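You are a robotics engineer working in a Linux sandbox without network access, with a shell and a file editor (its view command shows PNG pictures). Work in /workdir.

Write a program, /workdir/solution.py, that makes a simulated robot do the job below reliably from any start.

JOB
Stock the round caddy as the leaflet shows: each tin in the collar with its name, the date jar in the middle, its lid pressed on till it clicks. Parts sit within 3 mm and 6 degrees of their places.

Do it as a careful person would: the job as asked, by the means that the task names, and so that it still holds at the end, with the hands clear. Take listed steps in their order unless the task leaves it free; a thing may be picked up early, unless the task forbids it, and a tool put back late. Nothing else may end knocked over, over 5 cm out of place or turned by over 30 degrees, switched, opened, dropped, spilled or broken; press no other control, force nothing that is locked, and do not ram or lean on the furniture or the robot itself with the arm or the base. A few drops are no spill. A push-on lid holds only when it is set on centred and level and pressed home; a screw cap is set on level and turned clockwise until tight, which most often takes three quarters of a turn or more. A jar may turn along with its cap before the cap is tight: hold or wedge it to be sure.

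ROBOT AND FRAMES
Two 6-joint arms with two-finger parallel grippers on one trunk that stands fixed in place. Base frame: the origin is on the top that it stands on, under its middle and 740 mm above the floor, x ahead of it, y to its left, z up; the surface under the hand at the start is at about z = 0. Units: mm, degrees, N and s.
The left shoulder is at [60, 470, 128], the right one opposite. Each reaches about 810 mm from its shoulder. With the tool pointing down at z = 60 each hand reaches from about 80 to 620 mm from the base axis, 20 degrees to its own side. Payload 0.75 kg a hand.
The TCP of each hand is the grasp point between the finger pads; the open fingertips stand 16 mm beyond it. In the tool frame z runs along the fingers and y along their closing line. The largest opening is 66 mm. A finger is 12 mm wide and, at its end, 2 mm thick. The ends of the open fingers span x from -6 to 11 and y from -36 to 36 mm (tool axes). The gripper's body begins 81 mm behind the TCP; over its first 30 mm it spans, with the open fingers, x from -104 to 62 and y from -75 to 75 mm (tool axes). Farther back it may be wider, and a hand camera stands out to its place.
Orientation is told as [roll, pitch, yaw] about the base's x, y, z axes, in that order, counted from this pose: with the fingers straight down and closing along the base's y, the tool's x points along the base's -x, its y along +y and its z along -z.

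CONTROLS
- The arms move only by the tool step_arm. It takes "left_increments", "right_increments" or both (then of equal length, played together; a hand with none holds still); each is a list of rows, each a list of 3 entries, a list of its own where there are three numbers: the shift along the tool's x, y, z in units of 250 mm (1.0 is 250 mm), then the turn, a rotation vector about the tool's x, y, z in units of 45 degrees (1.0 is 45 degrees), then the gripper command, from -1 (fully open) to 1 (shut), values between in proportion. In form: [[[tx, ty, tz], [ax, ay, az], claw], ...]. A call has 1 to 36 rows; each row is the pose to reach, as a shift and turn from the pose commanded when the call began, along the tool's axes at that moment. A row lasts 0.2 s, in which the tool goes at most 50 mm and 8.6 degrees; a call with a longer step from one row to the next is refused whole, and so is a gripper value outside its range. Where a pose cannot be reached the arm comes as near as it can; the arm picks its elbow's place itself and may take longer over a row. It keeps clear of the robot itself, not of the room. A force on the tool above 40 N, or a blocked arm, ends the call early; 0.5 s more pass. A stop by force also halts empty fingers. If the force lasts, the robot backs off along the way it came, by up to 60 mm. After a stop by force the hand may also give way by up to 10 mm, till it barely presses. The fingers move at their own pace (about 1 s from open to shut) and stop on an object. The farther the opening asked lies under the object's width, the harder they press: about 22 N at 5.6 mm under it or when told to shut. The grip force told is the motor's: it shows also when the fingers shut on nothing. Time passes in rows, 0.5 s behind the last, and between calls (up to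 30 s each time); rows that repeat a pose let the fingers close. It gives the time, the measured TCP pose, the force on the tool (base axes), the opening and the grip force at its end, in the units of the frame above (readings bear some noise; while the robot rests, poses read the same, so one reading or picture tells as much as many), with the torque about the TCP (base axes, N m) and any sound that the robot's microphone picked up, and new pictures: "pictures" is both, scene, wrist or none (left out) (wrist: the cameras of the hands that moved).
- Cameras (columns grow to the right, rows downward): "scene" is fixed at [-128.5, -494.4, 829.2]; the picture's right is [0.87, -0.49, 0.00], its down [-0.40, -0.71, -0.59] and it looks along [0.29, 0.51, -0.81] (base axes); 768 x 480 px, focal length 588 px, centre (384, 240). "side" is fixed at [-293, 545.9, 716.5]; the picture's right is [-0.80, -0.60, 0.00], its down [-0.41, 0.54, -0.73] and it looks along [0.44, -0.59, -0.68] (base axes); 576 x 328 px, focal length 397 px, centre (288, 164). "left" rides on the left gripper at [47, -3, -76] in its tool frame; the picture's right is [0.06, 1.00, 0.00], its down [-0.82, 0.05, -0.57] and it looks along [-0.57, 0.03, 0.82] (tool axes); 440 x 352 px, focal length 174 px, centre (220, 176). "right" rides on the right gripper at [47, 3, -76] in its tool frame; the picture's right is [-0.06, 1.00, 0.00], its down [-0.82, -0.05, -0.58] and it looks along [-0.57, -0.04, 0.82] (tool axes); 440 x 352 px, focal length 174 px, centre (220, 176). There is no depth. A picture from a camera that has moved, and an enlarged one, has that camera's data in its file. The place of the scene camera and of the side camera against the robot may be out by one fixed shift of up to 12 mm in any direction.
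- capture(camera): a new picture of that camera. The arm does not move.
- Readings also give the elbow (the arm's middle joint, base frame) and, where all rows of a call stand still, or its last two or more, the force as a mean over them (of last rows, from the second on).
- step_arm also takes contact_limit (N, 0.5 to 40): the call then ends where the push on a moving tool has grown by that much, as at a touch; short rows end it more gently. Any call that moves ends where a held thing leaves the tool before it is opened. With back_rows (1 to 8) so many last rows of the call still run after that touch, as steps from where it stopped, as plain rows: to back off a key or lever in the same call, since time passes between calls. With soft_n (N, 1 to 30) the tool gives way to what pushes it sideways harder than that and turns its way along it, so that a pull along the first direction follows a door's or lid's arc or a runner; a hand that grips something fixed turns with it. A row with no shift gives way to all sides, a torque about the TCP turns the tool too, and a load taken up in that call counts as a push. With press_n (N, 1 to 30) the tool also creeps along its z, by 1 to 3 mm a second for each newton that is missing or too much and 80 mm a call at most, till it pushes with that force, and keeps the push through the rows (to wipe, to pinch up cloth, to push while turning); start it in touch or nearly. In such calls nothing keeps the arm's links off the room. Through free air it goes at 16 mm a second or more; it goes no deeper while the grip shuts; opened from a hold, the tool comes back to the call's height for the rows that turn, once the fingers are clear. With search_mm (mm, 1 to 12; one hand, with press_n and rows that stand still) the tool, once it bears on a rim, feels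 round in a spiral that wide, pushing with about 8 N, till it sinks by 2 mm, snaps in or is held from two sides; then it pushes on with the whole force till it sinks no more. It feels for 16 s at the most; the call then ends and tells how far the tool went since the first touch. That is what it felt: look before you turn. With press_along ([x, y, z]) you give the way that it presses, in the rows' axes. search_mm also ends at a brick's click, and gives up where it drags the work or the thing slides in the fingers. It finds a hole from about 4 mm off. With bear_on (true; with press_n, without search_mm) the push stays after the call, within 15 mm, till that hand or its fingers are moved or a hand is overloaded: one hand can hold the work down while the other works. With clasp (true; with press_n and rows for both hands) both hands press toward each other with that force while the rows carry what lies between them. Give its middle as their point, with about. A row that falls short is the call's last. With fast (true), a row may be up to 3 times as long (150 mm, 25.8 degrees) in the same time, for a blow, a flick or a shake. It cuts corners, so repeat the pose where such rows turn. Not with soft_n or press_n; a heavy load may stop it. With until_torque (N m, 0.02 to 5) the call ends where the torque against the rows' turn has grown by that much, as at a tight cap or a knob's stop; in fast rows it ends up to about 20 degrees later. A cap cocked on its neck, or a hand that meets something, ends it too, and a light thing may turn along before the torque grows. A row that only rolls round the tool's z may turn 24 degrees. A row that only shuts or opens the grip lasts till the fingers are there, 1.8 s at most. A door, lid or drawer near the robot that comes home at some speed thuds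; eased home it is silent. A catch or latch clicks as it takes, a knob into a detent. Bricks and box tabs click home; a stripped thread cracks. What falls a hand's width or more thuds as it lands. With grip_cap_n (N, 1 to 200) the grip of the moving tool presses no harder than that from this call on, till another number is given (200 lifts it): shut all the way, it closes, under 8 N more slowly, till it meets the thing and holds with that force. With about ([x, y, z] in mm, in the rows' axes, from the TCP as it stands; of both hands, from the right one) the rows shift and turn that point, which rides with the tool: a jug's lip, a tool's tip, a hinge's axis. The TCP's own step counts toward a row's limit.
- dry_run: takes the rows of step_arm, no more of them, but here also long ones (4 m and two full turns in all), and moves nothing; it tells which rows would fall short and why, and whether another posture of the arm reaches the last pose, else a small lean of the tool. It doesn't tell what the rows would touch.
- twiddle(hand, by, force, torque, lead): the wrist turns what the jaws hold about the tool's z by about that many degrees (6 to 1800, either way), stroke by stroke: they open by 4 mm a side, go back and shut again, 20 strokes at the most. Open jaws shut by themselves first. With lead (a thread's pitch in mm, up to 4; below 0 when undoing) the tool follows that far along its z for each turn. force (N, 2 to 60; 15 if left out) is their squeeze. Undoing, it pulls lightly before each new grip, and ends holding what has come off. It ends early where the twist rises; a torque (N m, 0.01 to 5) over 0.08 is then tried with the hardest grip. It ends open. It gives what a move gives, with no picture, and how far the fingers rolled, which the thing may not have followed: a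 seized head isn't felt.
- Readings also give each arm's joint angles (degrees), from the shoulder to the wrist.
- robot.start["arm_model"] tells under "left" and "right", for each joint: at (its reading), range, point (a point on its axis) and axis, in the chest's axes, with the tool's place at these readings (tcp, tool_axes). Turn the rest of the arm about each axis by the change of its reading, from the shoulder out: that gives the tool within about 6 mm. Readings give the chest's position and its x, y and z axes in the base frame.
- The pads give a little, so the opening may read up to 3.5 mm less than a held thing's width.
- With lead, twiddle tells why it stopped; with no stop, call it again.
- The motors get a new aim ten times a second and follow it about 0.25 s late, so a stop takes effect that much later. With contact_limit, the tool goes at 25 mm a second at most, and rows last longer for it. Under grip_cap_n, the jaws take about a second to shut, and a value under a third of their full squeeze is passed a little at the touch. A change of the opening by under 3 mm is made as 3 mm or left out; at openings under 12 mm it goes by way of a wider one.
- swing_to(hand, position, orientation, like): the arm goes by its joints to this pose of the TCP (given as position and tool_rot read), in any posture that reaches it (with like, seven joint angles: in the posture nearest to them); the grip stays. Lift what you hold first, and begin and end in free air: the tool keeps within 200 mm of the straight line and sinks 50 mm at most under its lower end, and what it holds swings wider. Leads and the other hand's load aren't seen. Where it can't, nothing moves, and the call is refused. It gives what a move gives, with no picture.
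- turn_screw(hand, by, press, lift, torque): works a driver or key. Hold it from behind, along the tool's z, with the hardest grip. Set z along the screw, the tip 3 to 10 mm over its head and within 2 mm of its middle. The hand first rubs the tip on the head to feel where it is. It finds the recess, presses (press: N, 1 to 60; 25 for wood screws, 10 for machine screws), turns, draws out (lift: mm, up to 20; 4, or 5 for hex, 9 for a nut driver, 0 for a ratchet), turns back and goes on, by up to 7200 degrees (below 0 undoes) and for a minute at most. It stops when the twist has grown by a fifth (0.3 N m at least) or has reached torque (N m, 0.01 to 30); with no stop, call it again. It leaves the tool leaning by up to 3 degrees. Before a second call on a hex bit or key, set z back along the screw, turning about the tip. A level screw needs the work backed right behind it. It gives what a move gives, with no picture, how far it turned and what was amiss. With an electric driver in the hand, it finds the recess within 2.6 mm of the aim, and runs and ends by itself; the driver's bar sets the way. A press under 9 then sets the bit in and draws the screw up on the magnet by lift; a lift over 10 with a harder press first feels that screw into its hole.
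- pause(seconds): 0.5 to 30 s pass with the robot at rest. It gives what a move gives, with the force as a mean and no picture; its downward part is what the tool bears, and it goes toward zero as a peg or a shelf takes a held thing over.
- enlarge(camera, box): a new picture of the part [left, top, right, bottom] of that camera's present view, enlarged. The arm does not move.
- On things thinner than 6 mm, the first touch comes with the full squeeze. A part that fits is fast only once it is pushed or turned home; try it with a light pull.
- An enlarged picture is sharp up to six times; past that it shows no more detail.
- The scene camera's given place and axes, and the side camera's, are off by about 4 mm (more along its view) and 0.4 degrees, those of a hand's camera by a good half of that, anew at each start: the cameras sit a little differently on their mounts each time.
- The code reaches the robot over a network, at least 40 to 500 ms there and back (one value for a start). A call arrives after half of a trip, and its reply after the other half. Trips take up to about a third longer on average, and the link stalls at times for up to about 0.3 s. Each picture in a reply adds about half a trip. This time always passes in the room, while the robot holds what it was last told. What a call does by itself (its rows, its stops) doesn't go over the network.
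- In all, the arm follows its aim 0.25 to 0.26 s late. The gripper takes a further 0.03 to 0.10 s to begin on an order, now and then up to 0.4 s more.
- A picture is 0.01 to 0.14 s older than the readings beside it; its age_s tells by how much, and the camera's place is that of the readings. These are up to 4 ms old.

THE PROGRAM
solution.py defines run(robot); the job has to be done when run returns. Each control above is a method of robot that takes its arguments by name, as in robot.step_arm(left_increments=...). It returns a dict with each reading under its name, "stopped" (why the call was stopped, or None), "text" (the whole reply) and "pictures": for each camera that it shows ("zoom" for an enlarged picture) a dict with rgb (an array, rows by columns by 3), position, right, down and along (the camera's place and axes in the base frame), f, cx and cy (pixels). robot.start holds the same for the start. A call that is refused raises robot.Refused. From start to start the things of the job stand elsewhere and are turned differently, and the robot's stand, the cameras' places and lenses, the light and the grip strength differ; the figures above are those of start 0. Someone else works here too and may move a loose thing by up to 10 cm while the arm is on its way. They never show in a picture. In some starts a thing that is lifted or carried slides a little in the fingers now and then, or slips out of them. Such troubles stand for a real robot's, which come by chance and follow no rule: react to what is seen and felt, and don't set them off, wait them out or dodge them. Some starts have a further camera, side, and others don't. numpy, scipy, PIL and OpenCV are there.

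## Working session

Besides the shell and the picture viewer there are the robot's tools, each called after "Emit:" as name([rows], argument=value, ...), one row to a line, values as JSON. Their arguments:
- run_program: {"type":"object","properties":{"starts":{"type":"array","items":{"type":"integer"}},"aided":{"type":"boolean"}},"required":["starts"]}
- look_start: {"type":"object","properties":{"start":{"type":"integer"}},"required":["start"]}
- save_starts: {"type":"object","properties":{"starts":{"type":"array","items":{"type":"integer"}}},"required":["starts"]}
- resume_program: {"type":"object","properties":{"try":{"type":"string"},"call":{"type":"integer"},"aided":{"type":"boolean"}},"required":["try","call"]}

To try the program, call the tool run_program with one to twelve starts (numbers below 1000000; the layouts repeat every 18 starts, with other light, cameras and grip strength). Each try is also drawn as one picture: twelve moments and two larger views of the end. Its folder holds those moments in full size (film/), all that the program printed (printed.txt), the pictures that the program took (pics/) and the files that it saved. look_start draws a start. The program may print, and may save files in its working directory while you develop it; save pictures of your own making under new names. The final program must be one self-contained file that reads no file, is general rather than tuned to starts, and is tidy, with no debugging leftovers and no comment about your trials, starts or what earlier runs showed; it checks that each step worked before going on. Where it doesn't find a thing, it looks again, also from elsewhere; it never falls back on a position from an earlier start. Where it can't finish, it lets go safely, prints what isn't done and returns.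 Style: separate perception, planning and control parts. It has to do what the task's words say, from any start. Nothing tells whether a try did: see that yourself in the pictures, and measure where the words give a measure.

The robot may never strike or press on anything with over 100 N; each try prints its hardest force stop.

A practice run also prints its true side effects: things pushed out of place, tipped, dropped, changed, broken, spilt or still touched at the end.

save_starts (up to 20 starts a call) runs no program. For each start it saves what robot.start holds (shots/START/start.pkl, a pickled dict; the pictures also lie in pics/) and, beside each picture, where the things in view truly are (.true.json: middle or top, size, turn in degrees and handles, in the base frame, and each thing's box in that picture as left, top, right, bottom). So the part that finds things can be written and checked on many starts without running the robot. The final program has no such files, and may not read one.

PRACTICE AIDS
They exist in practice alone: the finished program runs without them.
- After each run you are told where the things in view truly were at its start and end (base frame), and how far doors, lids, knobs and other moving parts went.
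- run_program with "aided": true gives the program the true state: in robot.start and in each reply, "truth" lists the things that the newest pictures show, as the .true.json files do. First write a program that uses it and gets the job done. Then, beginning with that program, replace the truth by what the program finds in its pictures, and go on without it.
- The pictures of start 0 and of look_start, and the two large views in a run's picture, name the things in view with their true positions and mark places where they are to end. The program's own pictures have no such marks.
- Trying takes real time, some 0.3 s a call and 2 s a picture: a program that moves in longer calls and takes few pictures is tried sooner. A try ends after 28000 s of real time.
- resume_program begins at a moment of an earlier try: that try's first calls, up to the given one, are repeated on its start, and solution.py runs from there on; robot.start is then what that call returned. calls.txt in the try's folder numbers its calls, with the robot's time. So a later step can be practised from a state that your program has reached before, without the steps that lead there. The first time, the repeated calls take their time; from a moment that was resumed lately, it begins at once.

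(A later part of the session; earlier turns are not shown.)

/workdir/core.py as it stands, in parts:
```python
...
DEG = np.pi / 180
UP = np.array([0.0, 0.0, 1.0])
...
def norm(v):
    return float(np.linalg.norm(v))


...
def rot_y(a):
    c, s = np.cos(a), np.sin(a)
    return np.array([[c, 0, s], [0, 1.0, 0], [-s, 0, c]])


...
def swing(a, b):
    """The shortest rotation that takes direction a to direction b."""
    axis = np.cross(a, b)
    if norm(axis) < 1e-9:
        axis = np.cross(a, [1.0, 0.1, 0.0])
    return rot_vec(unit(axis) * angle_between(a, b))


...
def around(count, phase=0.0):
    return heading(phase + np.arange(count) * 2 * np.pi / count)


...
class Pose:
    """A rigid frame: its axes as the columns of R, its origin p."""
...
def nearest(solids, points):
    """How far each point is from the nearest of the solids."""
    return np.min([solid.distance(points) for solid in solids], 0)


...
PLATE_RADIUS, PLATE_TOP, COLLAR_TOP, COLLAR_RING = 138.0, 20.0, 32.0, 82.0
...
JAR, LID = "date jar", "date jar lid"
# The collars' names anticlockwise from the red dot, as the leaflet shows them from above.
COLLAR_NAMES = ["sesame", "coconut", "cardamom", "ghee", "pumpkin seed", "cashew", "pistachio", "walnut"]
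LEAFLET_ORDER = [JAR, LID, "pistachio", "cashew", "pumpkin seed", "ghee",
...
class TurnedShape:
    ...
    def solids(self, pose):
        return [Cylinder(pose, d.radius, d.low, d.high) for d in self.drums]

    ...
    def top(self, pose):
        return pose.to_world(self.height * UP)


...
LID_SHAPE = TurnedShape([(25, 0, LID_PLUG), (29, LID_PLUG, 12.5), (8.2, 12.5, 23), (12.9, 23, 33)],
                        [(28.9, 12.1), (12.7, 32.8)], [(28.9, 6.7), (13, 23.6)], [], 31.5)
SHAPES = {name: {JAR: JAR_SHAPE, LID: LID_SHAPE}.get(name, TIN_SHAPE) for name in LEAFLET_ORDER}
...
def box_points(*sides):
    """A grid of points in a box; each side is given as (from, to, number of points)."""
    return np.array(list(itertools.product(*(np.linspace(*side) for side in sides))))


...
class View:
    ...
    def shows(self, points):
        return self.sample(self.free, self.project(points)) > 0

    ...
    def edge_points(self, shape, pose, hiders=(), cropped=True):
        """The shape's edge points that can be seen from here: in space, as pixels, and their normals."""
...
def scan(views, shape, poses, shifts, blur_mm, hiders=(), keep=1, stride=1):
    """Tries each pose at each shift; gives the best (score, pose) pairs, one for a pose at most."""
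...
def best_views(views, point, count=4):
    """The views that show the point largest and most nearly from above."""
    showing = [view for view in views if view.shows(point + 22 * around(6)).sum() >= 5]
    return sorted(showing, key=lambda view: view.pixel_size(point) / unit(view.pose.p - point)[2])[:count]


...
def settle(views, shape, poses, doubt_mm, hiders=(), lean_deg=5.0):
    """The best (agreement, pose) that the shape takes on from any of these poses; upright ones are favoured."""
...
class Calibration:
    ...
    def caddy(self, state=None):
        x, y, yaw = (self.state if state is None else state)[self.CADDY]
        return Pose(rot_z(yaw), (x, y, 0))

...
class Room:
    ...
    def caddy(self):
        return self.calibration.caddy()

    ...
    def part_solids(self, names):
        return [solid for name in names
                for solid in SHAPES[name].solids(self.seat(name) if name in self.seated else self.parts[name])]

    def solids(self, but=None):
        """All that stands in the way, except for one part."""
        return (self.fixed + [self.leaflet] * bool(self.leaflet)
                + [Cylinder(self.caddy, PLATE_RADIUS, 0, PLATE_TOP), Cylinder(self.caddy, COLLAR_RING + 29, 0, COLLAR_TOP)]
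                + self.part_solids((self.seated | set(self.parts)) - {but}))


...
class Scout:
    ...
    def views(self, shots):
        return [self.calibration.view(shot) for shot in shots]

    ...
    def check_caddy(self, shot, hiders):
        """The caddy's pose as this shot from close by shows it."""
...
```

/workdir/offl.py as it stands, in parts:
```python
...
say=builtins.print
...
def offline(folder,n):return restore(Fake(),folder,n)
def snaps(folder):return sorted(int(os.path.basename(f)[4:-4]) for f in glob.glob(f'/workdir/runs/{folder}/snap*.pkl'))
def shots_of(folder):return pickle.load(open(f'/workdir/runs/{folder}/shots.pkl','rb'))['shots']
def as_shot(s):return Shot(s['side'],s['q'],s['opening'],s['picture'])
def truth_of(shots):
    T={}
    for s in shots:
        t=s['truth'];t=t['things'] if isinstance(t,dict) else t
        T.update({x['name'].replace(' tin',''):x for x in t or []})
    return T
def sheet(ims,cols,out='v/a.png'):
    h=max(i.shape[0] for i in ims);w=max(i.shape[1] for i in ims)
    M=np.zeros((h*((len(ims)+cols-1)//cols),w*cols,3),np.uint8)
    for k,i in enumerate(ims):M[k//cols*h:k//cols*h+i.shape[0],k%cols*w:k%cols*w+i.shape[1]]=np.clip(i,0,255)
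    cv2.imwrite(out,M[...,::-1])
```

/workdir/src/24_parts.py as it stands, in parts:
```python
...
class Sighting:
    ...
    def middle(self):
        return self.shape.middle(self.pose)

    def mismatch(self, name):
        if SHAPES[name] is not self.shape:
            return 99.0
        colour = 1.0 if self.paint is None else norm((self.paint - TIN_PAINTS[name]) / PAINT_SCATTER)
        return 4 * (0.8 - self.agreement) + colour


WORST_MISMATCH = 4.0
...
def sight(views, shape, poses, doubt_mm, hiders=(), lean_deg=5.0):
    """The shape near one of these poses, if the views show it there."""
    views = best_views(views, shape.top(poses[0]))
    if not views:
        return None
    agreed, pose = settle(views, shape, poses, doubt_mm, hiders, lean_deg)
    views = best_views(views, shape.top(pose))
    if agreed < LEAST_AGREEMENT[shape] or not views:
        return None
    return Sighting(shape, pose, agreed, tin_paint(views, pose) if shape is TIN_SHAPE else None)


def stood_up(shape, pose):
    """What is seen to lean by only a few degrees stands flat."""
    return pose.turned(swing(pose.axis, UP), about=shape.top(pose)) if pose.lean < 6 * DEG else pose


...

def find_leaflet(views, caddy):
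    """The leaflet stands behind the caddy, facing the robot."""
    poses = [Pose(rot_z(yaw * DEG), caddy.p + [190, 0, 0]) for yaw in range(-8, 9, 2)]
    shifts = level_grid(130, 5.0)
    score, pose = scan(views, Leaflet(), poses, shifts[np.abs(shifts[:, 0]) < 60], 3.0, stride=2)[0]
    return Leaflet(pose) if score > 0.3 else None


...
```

```bash
cd /workdir && cat src/40_arm.py dev_log.py dev_a.py offl.py summ.sh show.py build.sh
```

```text
# ======================================================================================
# Control: moving a soft arm
# ======================================================================================

class Lag:
    """Learns by how much each joint stays off its command: a sag, and friction against its motion."""
    SCATTER = np.array([0.05, 0.12, 0.15, 0.12, 0.1, 0.12]) * DEG

    def __init__(self):
        # For each joint: sag, sag per gravity lever, friction, friction per gravity lever.
        self.terms = np.array([[0, 0, 0.16, 0], [0, 1.2, 0.5, 0.8], [0, 0, 0.4, 0],
                               [0, 0, 0.08, 0], [0, 0, 0.2, 0], [0, 0, 0.14, 0]]) * DEG
        doubt = np.array([[0.1, 0, 0.04, 0], [0.5, 0.6, 0.3, 0.3], [0.3, 0.3, 0.12, 0.05],
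                          [0.15, 0, 0.05, 0], [0.2, 0.2, 0.06, 0.03], [0.15, 0, 0.05, 0]]) * DEG
        self.covariance = np.array([np.diag(row ** 2) for row in doubt])

    @staticmethod
    def factors(levers, ways):
        return np.stack([np.ones(6), levers, -ways, -ways * np.abs(levers)], 1)

    def expected(self, levers, ways):
        return (self.terms * self.factors(levers, ways)).sum(1)

    def learn(self, levers, ways, lag, joints, travel):
        drift = 0.3 + 1.0 * min(travel, 1.0)
        for j in np.nonzero(joints)[0]:
            row, covariance = self.factors(levers, ways)[j], self.covariance[j]
            covariance += np.diag([1, 0, 0.1, 0]) ** 2 * (drift * self.SCATTER[j]) ** 2
            gain = covariance @ row / (row @ covariance @ row + self.SCATTER[j] ** 2)
            self.terms[j] += gain * np.clip(lag[j] - row @ self.terms[j], -1.2 * DEG, 1.2 * DEG)
            covariance -= np.outer(gain, row @ covariance)


class Arm:
    """Drives one arm to true poses: joint offsets, sag and friction are made up for in the commands."""
    ROW_MM, ROW_TURN, MAX_ROWS = 46.0, 8.0 * DEG, 36
    HELD_UP_MM = 16.0

    def __init__(self, robot, side, chain, calibration):
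        self.robot, self.side, self.chain, self.calibration = robot, side, chain, calibration
        self.lag = Lag()
        self.claw = -1.0
        self.sounds = []
        self.take_in(robot.start)
        self.command = told_pose(robot.start, side)

    def take_in(self, reply):
        self.reply = reply
        self.q = self.chain.inverse(told_pose(reply, self.side))
        self.opening = float(reply[self.side + "_gripper_width"])
        if reply.get("heard"):
            self.sounds.append(str(reply["heard"]))

    @property
    def pose(self):
        return self.chain.forward(self.q + self.calibration.offsets(self.side))

    def joints_for(self, pose):
        return self.chain.inverse(pose) - self.calibration.offsets(self.side)

    def aim(self, q, ways):
        """The command under which the joints come to q when they move these ways (0: at rest)."""
        return q - self.lag.expected(self.chain.levers(q), ways)

    def swing_to(self, pose):
        """Goes to a pose by the robot's own absolute move, which also makes the command known again."""
        command = self.chain.forward(self.aim(self.joints_for(pose), np.zeros(6)))
        angles = Rotation.from_matrix(command.R @ TOOL_DOWN).as_euler("xyz", degrees=True)
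        self.command = command
        self.call(self.robot.swing_to, hand=self.side, position=command.p.tolist(), orientation=angles.tolist())

    def play(self, commands, **options):
        """Plays commanded poses, one row each."""
        for first in range(0, len(commands), self.MAX_ROWS):
            batch = commands[first:first + self.MAX_ROWS]
            steps = [self.command.inverse() @ pose for pose in batch]
            rows = [[(s.p / 250).tolist(), (vec_of(s.R) / (45 * DEG)).tolist(), self.claw] for s in steps]
            self.command = batch[-1]
            self.call(self.robot.step_arm, **{self.side + "_increments": rows}, **options)

    def call(self, control, **arguments):
        """Calls on the robot; a call that is refused, stopped or falls short is a trouble."""
        try:
            self.take_in(control(**arguments))
            fault = self.reply["stopped"] or "out of reach" * ("out of reach" in self.reply["text"])
        except self.robot.Refused as refusal:
            fault = f"refused: {refusal}"
        if fault:
            self.command = told_pose(self.reply, self.side)
            raise Trouble(f"the {self.side} arm did not finish its move ({fault})")

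    def send(self, aims):
        """Plays joint commands, one row each unless they lie too far apart."""
        commands = [self.command]
        for aim in aims:
            last = commands[-1]
            step = self.chain.forward(aim).minus(last)
            count = int(max(norm(step[:3]) / self.ROW_TURN, norm(step[3:]) / self.ROW_MM)) + 1
            commands += [last.turned(rot_vec(step[:3] * k / count)).shifted(step[3:] * k / count)
                         for k in range(1, count + 1)]
        self.play(commands[1:])

    def follow(self, path, free=True):
        """Moves through true poses, a row each, and comes to rest with no friction bearing on the joints."""
        joints = [self.q] + [self.joints_for(pose) for pose in path]
        moving = np.abs(np.array(joints) - self.q).max(0) > 0.03 * DEG
        ways, turned_at, aims = np.zeros(6), self.q.copy(), []
        for before, q in zip(joints, joints[1:]):
            ahead = moving * np.where(np.abs(q - before) > 1e-5, np.sign(q - before), ways)
            turned_at = np.where(ahead != ways, before, turned_at)
            ways = ahead
            if not aims:
                aims.append(self.aim(before, 0.9 * ways))
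            aims.append(self.aim(q, ways))
        goal, driven = joints[-1], aims[-1]
        self.send(aims + [driven] * 3 + [self.aim(goal, 0 * ways)])
        if free:
            if norm((path[-1].p - self.pose.p) * [1, 1, 0.6]) > self.HELD_UP_MM:
                raise Trouble(f"something holds the {self.side} arm up")
            moved = (ways != 0) & (ways * (self.q - turned_at) > 0.08 * DEG)
            self.lag.learn(self.chain.levers(self.q), ways, self.q - driven, moved, np.abs(goal - joints[0]).max())

    def move_straight(self, goal, step_mm=8.0, free=True):
        start = self.pose
        step = goal.minus(start)
        count = int(max(norm(step[3:]) / step_mm, norm(step[:3]) / (min(0.5 * step_mm, 6) * DEG))) + 1
        self.follow([start.turned(rot_vec(step[:3] * k / count)).shifted(step[3:] * k / count)
                     for k in range(1, count + 1)], free)

    def reach(self, goal, step_mm=8.0, within_mm=1.2):
        """Moves straight through free air, and again till the readings show the goal."""
        for _ in range(4):
            miss = goal.minus(self.pose)
            if norm(miss * [40, 40, 10, 1, 1, 0.5]) < within_mm:
                break
            self.move_straight(goal, step_mm)

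    def relax(self):
        """Takes off whatever push the hand exerts, and leaves it where it is."""
        self.send([self.aim(self.q, np.zeros(6))] * 2)

    def press(self, most_n=35.0, step_mm=3.0):
        """Pushes straight down, harder step by step, till something snaps home."""
        for _ in range(24):
            if self.heard_snap or self.reply[self.side + "_force"][2] > most_n:
                break
            self.play([self.command.shifted(-step_mm * UP)] * 2)

    @property
    def heard_snap(self):
        return any(word in sound for sound in self.sounds for word in ("snap", "click"))

    def set_opening(self, opening):
        claw = float(np.clip(1 - 2 * opening / FULL_OPENING, -1, 1))
        if claw != self.claw:
            self.claw = claw
            self.play([self.command] * 3)

    def shoot(self):
        """A picture from the hand's camera, with the readings that go with it."""
        self.play([self.command], pictures="wrist")
        return Shot(self.side, self.q, self.opening, self.reply["pictures"][self.side])


# ---------------- dev only ----------------
import pickle,sys,time,traceback
np.set_printoptions(precision=1,suppress=True,linewidth=200)
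SHOTS=[];EVENTS=[]
def tilt(p):return angle_between(p.axis,UP)/DEG
def _wrap(obj,name,after):
    f=getattr(obj,name) if not isinstance(obj,dict) else obj[name]
    def g(*a,**k):
        r=f(*a,**k);after(r,*a,**k);return r
    if isinstance(obj,dict):obj[name]=g
    else:setattr(obj,name,g)
def _shot(r,arm):
    SHOTS.append(dict(side=r.side,q=r.q,opening=r.opening,picture=r.picture,cal=arm.calibration.state.copy(),truth=arm.reply.get('truth'),clock=arm.reply['clock']))
    x=TRUE.get(str(HELD[0])+' tin') or TRUE.get(HELD[0])
    print('      shot',len(SHOTS)-1,arm.side,'t=%.0f'%arm.reply['clock'],arm.pose.p,'open %.1f'%arm.opening,'true',x and (x['centre'],x['yaw'],x['tilt']))
_wrap(Arm,'shoot',_shot)
def _ev(kind,name,pose):EVENTS.append((kind,len(SHOTS)-1,name,pose.R,pose.p))
def _hand(r,view,shape,hold,down):
    print('        in hand %.2f'%r.agreement,r.pose.p,np.arcsin(r.pose.axis[:2])/DEG);_ev('hand',shape.height,r.pose)
_wrap(globals(),'find_in_hand',_hand)
def _plan(r,pl,name):
    room=pl.room
    if r:print('  plan',name,r.side,'%.1f'%r.cost,'tilt %.0f'%(np.arcsin(r.grasp.axis[0])/DEG),'final' if r.final else r.target.p,'from',room.parts[name].p,'%.0f'%tilt(room.parts[name]))
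_wrap(Planner,'plan_move',_plan)
def _parts(r,*a):
    print('        parts',' '.join('%s %s %.0f'%(n,p.p,tilt(p)) for n,p in r.items()))
    for n,p in r.items():_ev('part',SHAPES[n].height,p)
_wrap(globals(),'find_parts',_parts)
def _learn(r,cal,side,q,camera,fit):
    e=fit.pose.minus(cal.caddy());print('        caddy %.2f n=%d'%(fit.support,fit.count),e[3:],e[:3]/DEG,'at',cal.caddy().p[:2],'%.1f'%(cal.caddy().yaw/DEG));_ev('caddy',0,camera.inverse()@fit.pose)
_wrap(Calibration,'learn',_learn)
TRUE={};HELD=[None]
def _take(r,arm,reply):
    t=reply.get('truth');t=t['things'] if isinstance(t,dict) else t
    for x in t or []:
        o=TRUE.get(x['name']);TRUE[x['name']]=x
        if o and x['name'].replace(' tin','')!=HELD[0] and (norm(np.subtract(o['centre'],x['centre']))>3.5 or abs(o['tilt']-x['tilt'])>4):print('      MOVED',x['name'],o['centre'],o['yaw'],o['tilt'],'->',x['centre'],x['yaw'],x['tilt'])
_wrap(Arm,'take_in',_take)
def _straight(r,arm,goal,step_mm=8,free=True):
    e=arm.pose.minus(goal);print('          straight',goal.p,'err',e[3:],e[:3]/DEG,'F',arm.reply[arm.side+'_force'])
_wrap(Arm,'move_straight',_straight)
def logged(main):
    def run(robot):
        out=sys.stdout;sys.stdout=open('log.txt','w',buffering=1);t0=time.process_time()
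        robot=Counted(robot)
        try: main(robot)
        except Exception: traceback.print_exc(file=sys.stdout);print(traceback.format_exc()[-300:],file=out)
        print('cpu',time.process_time()-t0)
        pickle.dump(dict(start=robot.start,shots=SHOTS,events=EVENTS,trace=TRACE),open('shots.pkl','wb'))
    return run
def _fing(r,cal,shots):print('   fingers',shots[0].side,'%.2f'%r.support,r.pose.p,vec_of(r.pose.R)/DEG)
_wrap(Calibration,'learn_fingers',_fing)
class Counted:
    def __init__(s,robot,n=0):s.__dict__.update(_r=robot,n=n)
    def __getattr__(s,k):
        v=getattr(s._r,k)
        if not callable(v) or k=='Refused':return v
        def f(*a,**kw):
            s.n+=1;r=v(*a,**kw)
            extra=[l for l in r.get('text','').split('\n') if l and not l.startswith(('left_','right_','chest','clock','truth','left joints','right joints'))]
            if extra and k!='dry_run':print('      TEXT',s.n,[e[:200] for e in extra])
            return r
        return f
def _plain(o):
    if isinstance(o,Pose):return ('Pose',o.R,o.p)
    if isinstance(o,dict):return {k:_plain(v) for k,v in o.items()}
    return o
def _rich(o):
    if isinstance(o,tuple) and len(o)==3 and isinstance(o[0],str):return Pose(o[1],o[2])
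    if isinstance(o,dict):return {k:_rich(v) for k,v in o.items()}
    return o
def snapshot(job,tag):
    c=job.rig.calibration;r=job.room
    d=dict(start0=getattr(job,'start0',job.rig.robot.start),cal=(c.state,c.covariance,c.looks),parts=r.parts,seated=r.seated,leaf=r.leaflet and r.leaflet.pose,spots=job.room.bare_spots,busy=job.rig.arm.side,load=job.rig.load and dict(name=job.rig.load.name,hold=job.rig.load.hold,move=dict(vars(job.rig.load.move))),
      arms={s:dict(terms=a.lag.terms,cov=a.lag.covariance,claw=a.claw,command=a.command,q=a.q,opening=a.opening) for s,a in job.rig.arms.items()})
    pickle.dump(_plain(d),open(f'snap{job.rig.robot.n}.pkl','wb'));print('== call',job.rig.robot.n,tag)
def restore(robot,folder,n):
    d=_rich(pickle.load(open(f'/workdir/runs/{folder}/snap{n}.pkl','rb')));robot.n=n;now=robot.start
    robot.__dict__['start']=d['start0'];job=Job(robot);c=job.rig.calibration;r=job.room
    c.state,c.covariance,c.looks=d['cal'];r.parts=d['parts'];r.seated=d['seated'];r.leaflet=d['leaf'] and Leaflet(d['leaf']);job.room.bare_spots=d['spots'];job.rig.arm=job.rig.arms[d['busy']]
    if d.get('load'):job.rig.load=Load(d['load']['name'],Move(**d['load']['move']),d['load']['hold'],d['load']['hold'])
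    for s,a in job.rig.arms.items():
        e=d['arms'][s];a.lag.terms=e['terms'];a.lag.covariance=e['cov'];a.claw=e['claw'];a.command=e['command'];a.q=e['q'];a.opening=e['opening']
    return job
_stock=Job.stock
def _stock2(job,name):HELD[0]=name;snapshot(job,name);return _stock(job,name)
Job.stock=_stock2
TRACE=[]
def _trace(r,arm,commands,**k):
    TRACE.append(dict(side=arm.side,cmd=arm.chain.inverse(arm.command),q=arm.q,F=np.array(arm.reply[arm.side+'_force']),T=np.array(arm.reply[arm.side+'_ft_torque']),n=len(commands)))
_wrap(Arm,'play',_trace)

_recover=Job.recover
def _recover2(job,name):snapshot(job,'recover');return _recover(job,name)
Job.recover=_recover2
def _lower(r,job,t):print('   lowered',(job.rig.arm.pose@job.rig.load.hold).p-t.p)
_wrap(Job,'lower_onto',_lower)
_press=Arm.press
def _press2(arm,*a):
    n=len(TRACE);_press(arm,*a);print('   PRESS',arm.sounds,[t['F'].round().tolist() for t in TRACE[n:]])
Arm.press=_press2

def _sits(r,found,seat):print('   SEAT',r,'%.2f'%found.agreement,found.shape.top(found.pose)-found.shape.top(seat),'%.1f'%tilt(found.pose))
_wrap(globals(),'sits_at',_sits)
def _conf(r,sc,name,doubt):
    p=sc.room.parts[name];print('        confirmed',name,p.p,'%.0f'%tilt(p));_ev('part',SHAPES[name].height,p)
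_wrap(Scout,'confirm',_conf)
_follow=Arm.follow
def _follow2(arm,path,free=True):
    try:_follow(arm,path,free)
    finally:
        e=path[-1].p-arm.pose.p
        if free and norm(e*[1,1,.6])>5:print('      MISS',e)
Arm.follow=_follow2
def _route(r,chain,solids,start,goal,body,loaded):
    if loaded:print('      route',len(r),' '.join('%d,%d,%d'%tuple(p.p) for p in r[::3]))
_wrap(globals(),'plan_route',_route)
def main(robot):
    job=Job(robot);job.rig.park_both();job.scout.get_bearings()
    for n in LEAFLET_ORDER: job.stock(n)
    job.rig.park();snapshot(job,'end')
run=logged(main)
# offline job from a snapshot (logging silenced; use say())
import sys,os,pickle,time,glob,builtins,collections
exec(open('/workdir/core.py').read()+open('/workdir/dev_log.py').read())
say=builtins.print
def print(*a,**k):pass
class Fake:
    Refused=Exception;start=None;n=0
def offline(folder,n):return restore(Fake(),folder,n)
def snaps(folder):return sorted(int(os.path.basename(f)[4:-4]) for f in glob.glob(f'/workdir/runs/{folder}/snap*.pkl'))
def shots_of(folder):return pickle.load(open(f'/workdir/runs/{folder}/shots.pkl','rb'))['shots']
def as_shot(s):return Shot(s['side'],s['q'],s['opening'],s['picture'])
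def truth_of(shots):
    T={}
    for s in shots:
        t=s['truth'];t=t['things'] if isinstance(t,dict) else t
        T.update({x['name'].replace(' tin',''):x for x in t or []})
    return T
def sheet(ims,cols,out='v/a.png'):
    h=max(i.shape[0] for i in ims);w=max(i.shape[1] for i in ims)
    M=np.zeros((h*((len(ims)+cols-1)//cols),w*cols,3),np.uint8)
    for k,i in enumerate(ims):M[k//cols*h:k//cols*h+i.shape[0],k%cols*w:k%cols*w+i.shape[1]]=np.clip(i,0,255)
    cv2.imwrite(out,M[...,::-1])
#!/bin/bash
for d in runs/$1*; do echo "#### $d"; grep -E "Looking again|MOVED|NOT SEEN|MISS|TEXT|Error|Trouble:|^cpu" $d/log.txt | grep -v "heard: snap'\]$" | cut -c1-${2:-170} | uniq -c | head -${3:-14}; done
# usage: show.py run shot...   draws recorded fits on shots
from sv import *
import glob
def load_run(r):
    f=(glob.glob(f'runs/{r}*/shots.pkl'))[0];d=pickle.load(open(f,'rb'));st=d['start']
    if 'arm_model' not in st or 'left' not in st['pictures']: st=d['start0']
    chains={k:Chain(st,k) for k in('left','right')}
    mounts={k:told_pose(st,k).inverse()@camera_pose(st['pictures'][k]) for k in chains}
    return d,Calibration(chains,mounts)
def shot_of(d,cal,k):
    s=d['shots'][k];cal.state=s['cal'];return Shot(s['side'],s['q'],s['opening'],s['picture'])
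BYH={46:TIN_SHAPE,66:JAR_SHAPE,35:LID_SHAPE,33:LID_SHAPE}
def overlay(d,cal,k,scale=1.0):
    sh=shot_of(d,cal,k);v=cal.view(sh);vt=cal.view(sh,True)
    im=cv2.resize(v.rgb,None,fx=scale,fy=scale,interpolation=cv2.INTER_CUBIC).clip(0,255).astype(np.uint8)
    for kind,j,name,R,p in d['events']:
        if j!=k:continue
        P=Pose(R,p)
        px={'part':lambda:v.edge_points(BYH[name],P),'hand':lambda:vt.edge_points(BYH[name],P),'caddy':lambda:v.edge_points(CaddyShape(),v.pose@P)}[kind]()[1]
        for q in (px+.5)*scale-.5:cv2.circle(im,(int(round(q[0])),int(round(q[1]))),0 if scale<1.5 else 1,{'part':(0,255,255),'hand':(0,255,0),'caddy':(255,0,255)}[kind],-1)
    cv2.putText(im,str(k),(4,im.shape[0]-6),0,.6,(255,255,0),1)
    return im
if __name__=='__main__':
    d,cal=load_run(sys.argv[1]);ks=[]
    for a in sys.argv[2:]: ks+=list(range(int(a.split(':')[0]),int(a.split(':')[1])+1)) if ':' in a else [int(a)]
    sc=1.0 if len(ks)>4 else 1.5
    sheet([overlay(d,cal,k,sc)[:int(290*sc)] if False else overlay(d,cal,k,sc) for k in ks],min(len(ks),4 if sc==1 else 2),'v/a.png')
#!/bin/bash
# usage: build.sh [extra dev file]
cd /workdir; cat src/[0-9]*.py > core.py; cat core.py $@ > solution.py; python3 -c "import ast;ast.parse(open('solution.py').read())"
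```

View /workdir/start0/pics/000_scene.png

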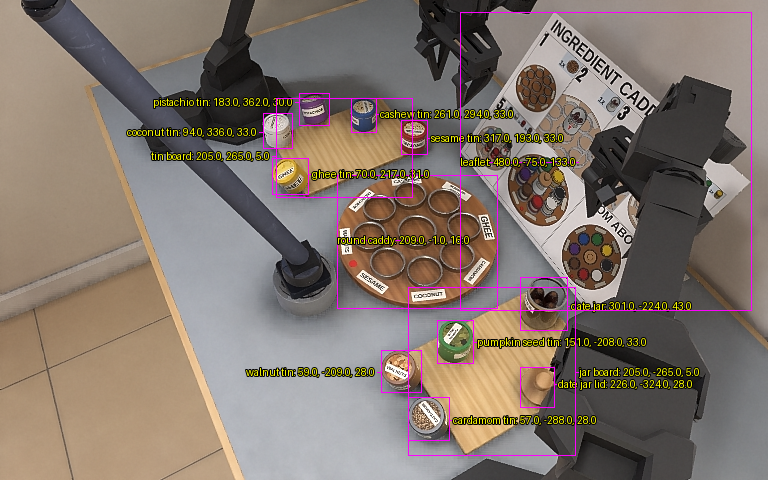

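```bash
cd /workdir && ls runs | tail -40 | tr '\n' ' '; ls runs/021_start39 | tr '\n' ' '; cat runs/021_start39/printed.txt | head; grep -n -A12 "Looking again" runs/021_start39/log.txt | cut -c1-200 | head -40; du -sh runs; df -h . | tail -1
```

```text
008_start33 009_start18 010_start18 011_start18 012_start18 012_start19 012_start20 013_start18 014_start18 014_start21 014_start30 015_start18 016_start18 017_start21 018_start18 018_start19 018_start20 018_start21 018_start22 018_start23 018_start24 018_start25 018_start26 018_start27 018_start28 018_start29 019_start25 020_start25 021_start36 021_start37 021_start38 021_start39 021_start40 021_start41 021_start42 021_start43 021_start44 021_start45 021_start46 021_start47 calls.txt film film.png log.txt pics printed.txt shots.pkl snap128.pkl snap177.pkl snap215.pkl snap237.pkl snap260.pkl snap275.pkl snap305.pkl snap328.pkl snap348.pkl snap387.pkl snap62.pkl snap94.pkl solution.py 317:Looking again: the right arm did not finish its move (stopped in row 10 (right hand): the held thing left the tool; the commanded pose is now the measured one).
318-== call 275 recover
319-          straight [ 243.1 -225.   111.6] err [ 1.8 -0.2  3.6] [ 0.5 -0.3  0.3] F [-0.5, -1.0, -4.2]
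320-      shot 85 right t=723 [ 252.5 -204.7  205. ] open 65.5 true ([222.0, -194.0, 33.0], 54.0, 0)
321-      shot 86 right t=728 [ 262.2 -309.   204.9] open 65.5 true ([222.0, -194.0, 33.0], 54.0, 0)
322-      shot 87 right t=733 [ 164.6 -325.2  206.6] open 65.5 true ([222.0, -194.0, 33.0], 54.0, 0)
323-      shot 88 right t=738 [ 149.4 -229.3  203.4] open 65.5 true ([222.0, -194.0, 33.0], 54.0, 0)
324-        parts walnut [ 158.1 -194.6   -1. ] 0 cardamom [ 232.3 -194.1    7.1] 0
325-  plan cardamom right 0.6 tilt 0 final from [ 232.3 -194.1    7.1] 0
326-      shot 89 right t=744 [ 232.7 -192.6  119.5] open 65.5 true ([222.0, -194.0, 33.0], 54.0, 0)
327-        confirmed cardamom [ 231.5 -193.9    7.9] 0
328-          straight [ 231.5 -193.9   77.9] err [0.9 1.1 0.6] [ 0.2 -0.1  0.2] F [3.7, 7.5, 1.2]
329-      shot 90 right t=748 [ 232.4 -193.1   78.4] open 65.5 true ([222.0, -194.0, 33.0], 54.0, 0)
3.2G	runs
/dev/vda        252G  4.6G   77G   6% /
```

```bash
cd /workdir && grep -H "MOVED" runs/018*/log.txt runs/021*/log.txt | cut -c6-190 | head -30; grep -H "held thing left" runs/018*/log.txt runs/021*/log.txt | grep -v TEXT | cut -c1-120; cat sv.py | head -20; python3 show.py 018_start20 94:97
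```

```text
018_start23/log.txt:      MOVED date jar [344.0, 50.0, 53.0] 52.0 0 -> [341.0, 43.0, 59.0] 50.0 15
018_start23/log.txt:      MOVED date jar [340.0, 40.0, 61.0] 51.0 23 -> [339.0, 38.0, 62.0] 50.0 29
018_start23/log.txt:      MOVED date jar [339.0, 37.0, 62.0] 50.0 29 -> [342.0, 45.0, 60.0] 51.0 19
018_start23/log.txt:      MOVED date jar [342.0, 45.0, 60.0] 51.0 19 -> [340.0, 41.0, 61.0] 50.0 26
018_start23/log.txt:      MOVED date jar [340.0, 41.0, 61.0] 50.0 26 -> [346.0, 52.0, 63.0] 42.0 58
018_start23/log.txt:      MOVED date jar [346.0, 52.0, 63.0] 42.0 58 -> [348.0, 56.0, 66.0] 33.0 58
018_start23/log.txt:      MOVED date jar [348.0, 57.0, 66.0] 33.0 57 -> [351.0, 59.0, 56.0] -53.0 105
018_start23/log.txt:      MOVED date jar [351.0, 59.0, 56.0] -53.0 105 -> [348.0, 57.0, 56.0] -54.0 104
018_start24/log.txt:      MOVED date jar [303.0, 2.0, 63.0] -153.0 35 -> [295.0, 8.0, 65.0] -157.0 15
018_start24/log.txt:      MOVED date jar [296.0, 8.0, 65.0] -157.0 15 -> [302.0, 3.0, 63.0] -155.0 8
018_start24/log.txt:      MOVED date jar [305.0, 2.0, 64.0] -150.0 3 -> [304.0, 0.0, 53.0] -154.0 0
018_start26/log.txt:      MOVED date jar [315.0, 14.0, 54.0] -67.0 3 -> [314.0, 13.0, 62.0] -67.0 3
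018_start26/log.txt:      MOVED date jar [314.0, 13.0, 62.0] -67.0 3 -> [315.0, 12.0, 53.0] -69.0 0
runs/018_start20/log.txt:Looking again: the left arm did not finish its move (stopped in row 12 (left hand): the held th
runs/018_start26/log.txt:Looking again: the right arm did not finish its move (stopped in row 9 (right hand): the held t
runs/021_start39/log.txt:Looking again: the right arm did not finish its move (stopped in row 10 (right hand): the held 
import pickle,sys,numpy as np,cv2
from core import *
from PIL import Image
np.set_printoptions(precision=2,suppress=True,linewidth=200)
SURVEYS={3:'runs/005_start3',**{s:f'runs/008_start{s}' for s in (18,19,20,22,23,24,28,30,32,33)}}
def load_survey(s):
    d=pickle.load(open(SURVEYS[s]+'/survey.pkl','rb'));st=d['start']
    chains={k:Chain(st,k) for k in('left','right')}
    mounts={k:told_pose(st,k).inverse()@camera_pose(st['pictures'][k]) for k in chains}
    cal=Calibration(chains,mounts);cal.state,cal.covariance=d['cal']
    views=[]
    for v in d['views']:
        view=View(v['pic'],cal.camera(v['side'],v['q']))
        tool=chains[v['side']].forward(v['q']+cal.offsets(v['side']))
        for sd in(-1,1):view.cover(tool.to_world(finger_points(sd,v['opening'])))
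        view.side=v['side'];view.tool=tool;view.truth=v['truth'];views.append(view)
    return d,cal,views
def sheet(ims,cols,out):
    h=max(i.shape[0] for i in ims);w=max(i.shape[1] for i in ims)
    M=np.zeros((h*((len(ims)+cols-1)//cols),w*cols,3),np.uint8)
```

View /workdir/v/a.png

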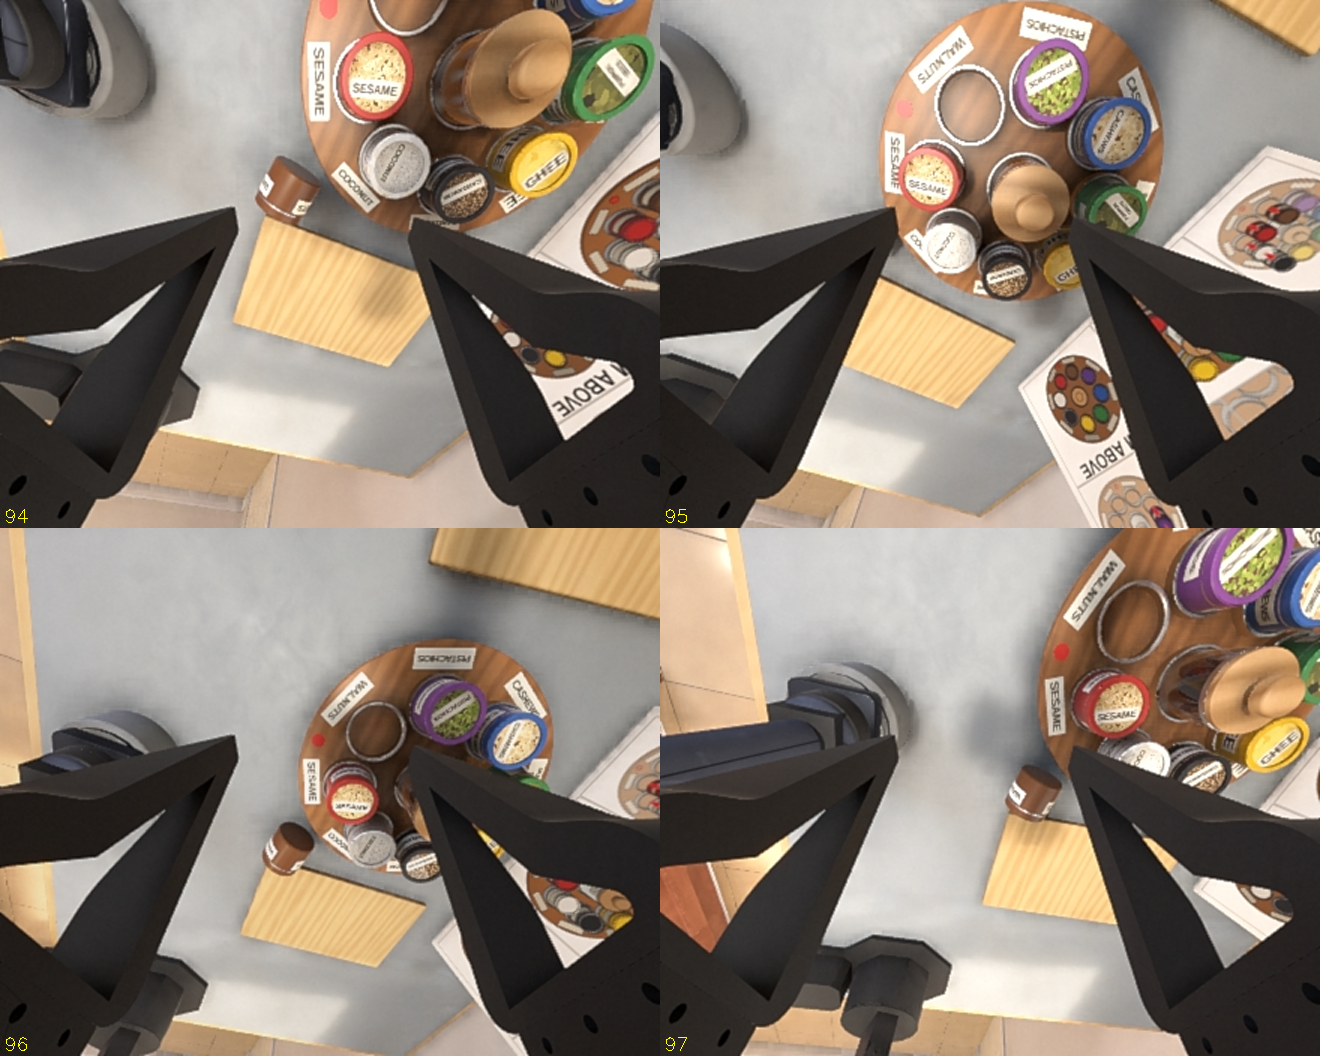

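```bash
cd /workdir && ./build.sh && cat > t_seat.py <<'EOF'
from offl import *
ims=[]
for f in sorted(glob.glob('runs/'+sys.argv[1]+'*')):
    f=f[5:];S=shots_of(f);log=open(f'runs/{f}/log.txt').read().split('\n')
    # the last shot before the '== call N pistachio' line
    i=[k for k,l in enumerate(log) if l.startswith('== call') and l.endswith('pistachio')][0]
    n=int(log[i].split()[2]);k=[int(l.split()[1]) for l in log[:i] if l.strip().startswith('shot ')][-1]
    job=offline(f,n);sh=as_shot(S[k]);room=job.room
    seat=room.seat(LID,job.scout.check_caddy(sh,LID_SHAPE.solids(room.seat(LID))))
    v=job.scout.views([sh])
    a,p=settle(v,LID_SHAPE,[seat],4)
    say(f,k,'%.2f'%a,p.p-seat.p,'%.1f'%(p.lean/DEG),len(best_views(v,LID_SHAPE.top(seat))),v[0].shows(LID_SHAPE.top(seat)+22*around(6)).sum())
    im=v[0].rgb.copy()
    for q in v[0].edge_points(LID_SHAPE,p)[1]:cv2.circle(im,(int(round(q[0])),int(round(q[1]))),0,(0,255,255),-1)
    ims.append(im[60:260,110:330])
sheet(ims,6)
EOF
python3 t_seat.py 021
```

```text
021_start36 42 0.52 [-0.6  0.1  1.2] 0.6 1 5
021_start37 42 0.43 [-0.7 -0.9  2.1] 1.0 1 6
021_start38 60 0.48 [-0.1  0.2  0.6] 0.4 1 6
021_start39 44 0.51 [-0.3 -0.5  1. ] 0.3 1 6
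021_start40 46 0.44 [-0.6 -0.1  0.2] 0.9 1 6
021_start41 44 0.48 [ 0.2 -0.   0.1] 0.3 1 6
021_start42 39 0.43 [ 0.2 -0.5  1.4] 0.3 1 5
021_start43 40 0.53 [-0.  -0.5  1.2] 0.5 0 4
021_start44 60 0.56 [ 0.1 -0.5  0.7] 0.6 1 6
021_start45 40 0.54 [0.7 0.3 0.2] 0.4 0 4
021_start46 40 0.50 [0.9 0.5 0.6] 1.2 1 6
021_start47 39 0.54 [-0.4 -0.9  1.3] 0.8 1 6
```

View /workdir/v/a.png

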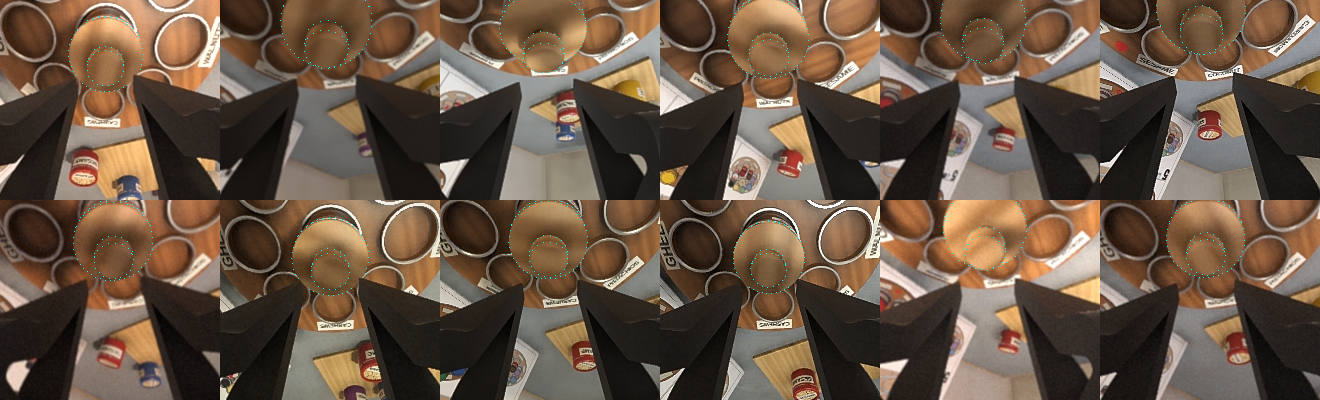

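```bash
cd /workdir && cp -r src src_v2 && python3 - <<'EOF'
import re
def sub(f,a,b,n=1):
    s=open(f).read();assert s.count(a)>=1,(f,a);open(f,'w').write(s.replace(a,b) if n==0 else s.replace(a,b,n))
f='src/24_parts.py'
sub(f,"    views = best_views(views, shape.top(poses[0]))","    views = best_views(views, shape.middle(poses[0]))")
sub(f,"    views = best_views(views, shape.top(pose))","    views = best_views(views, shape.middle(pose))")
sub(f,"def find_leaflet(views, caddy):",'''def turned_over(shape, pose):
    return pose @ Pose(rot_y(np.pi), shape.height * UP)


def tumbled(shape, middle):
    """The shape about its middle, with its axis pointing every way."""
    axes = [np.cos(tilt) * UP + np.sin(tilt) * way for tilt in np.linspace(0, np.pi, 9)
            for way in around(max(round(16 * np.sin(tilt)), 1))]
    return [Pose(swing(UP, axis), middle - 0.5 * shape.height * axis) for axis in axes]


def find_fallen(views, name, centre, half, caddy, taken):
    """Seeks one part that may have come to rest in any way, on the table or on the caddy."""
    shape, seeds, tile = SHAPES[name], [], 100.0
    cells = box_points((-48, 48, 25), (-48, 48, 25), (0, 100, 11))
    for corner in itertools.product(*(np.arange(-h, h, tile) for h in half)):
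        place = np.r_[centre[:2] + corner + tile / 2, 0.5 * shape.height]
        middles = place + cells
        on_caddy = np.linalg.norm((middles - caddy.p)[:, :2], axis=1) < PLATE_RADIUS
        fitting = np.where(on_caddy, np.isin(cells[:, 2], (20, 30, 40, 70)), cells[:, 2] < 15)
        shifts, near = cells[fitting & (nearest(taken, middles) > 12)], best_views(views, place)
        if len(shifts) and len(near) > 1:
            seeds += scan(near, shape, tumbled(shape, place), shifts, 3.0, keep=5, stride=2)
    sightings = [sight(views, shape, [start], 6, taken)
                 for _, pose in sorted(seeds, key=lambda seed: -seed[0])[:16]
                 for start in (pose, turned_over(shape, pose))]
    best = min(filter(None, sightings), key=lambda found: found.mismatch(name), default=None)
    return {name: stood_up(shape, best.pose)} if best and best.mismatch(name) < WORST_MISMATCH else {}


def find_leaflet(views, caddy):''')
EOF
./build.sh && cat > t_fall.py <<'EOF'
from offl import *
f='018_start20';S=shots_of(f);say(snaps(f))
job=offline(f,304);room=job.room
job.rig.calibration.state=S[97]['cal']
views=job.scout.views([as_shot(s) for s in S[94:98]])
say(truth_of(S[:98])['walnut'],room.seated)
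import builtins
_s=sight
def sight(*a,**k):
    r=_s(*a,**k)
    if r:say('  ',r.middle,r.pose.axis*100,'%.2f'%r.agreement,r.paint*10,'%.1f'%r.mismatch('walnut'))
    return r
t=time.time()
r=find_fallen(views,'walnut',np.array([150,-50,0.]),(200,200),room.caddy,room.fixed+room.part_solids(room.seated))
say(time.time()-t,{k:(p.p,p.axis*100) for k,p in r.items()})
EOF
python3 t_fall.py
```

```text
[63, 79, 93, 107, 141, 160, 179, 200, 219, 241, 264, 294, 304, 352, 401, 448, 495, 542, 589, 636, 683]
{'name': 'walnut tin', 'centre': [196.0, -40.0, 25.0], 'size': [50.0, 50.0, 46.0], 'yaw': 170.0, 'tilt': 90, 'foot_top_z': [-1.0, 52.0]} {'cardamom', 'sesame', 'coconut', 'date jar lid', 'pistachio', 'pumpkin seed', 'cashew', 'ghee', 'date jar'}
6.3204216957092285 {'walnut': (array([200.7, -19.8,  23. ]), array([-15.4, -98.8,   0.1]))}
```

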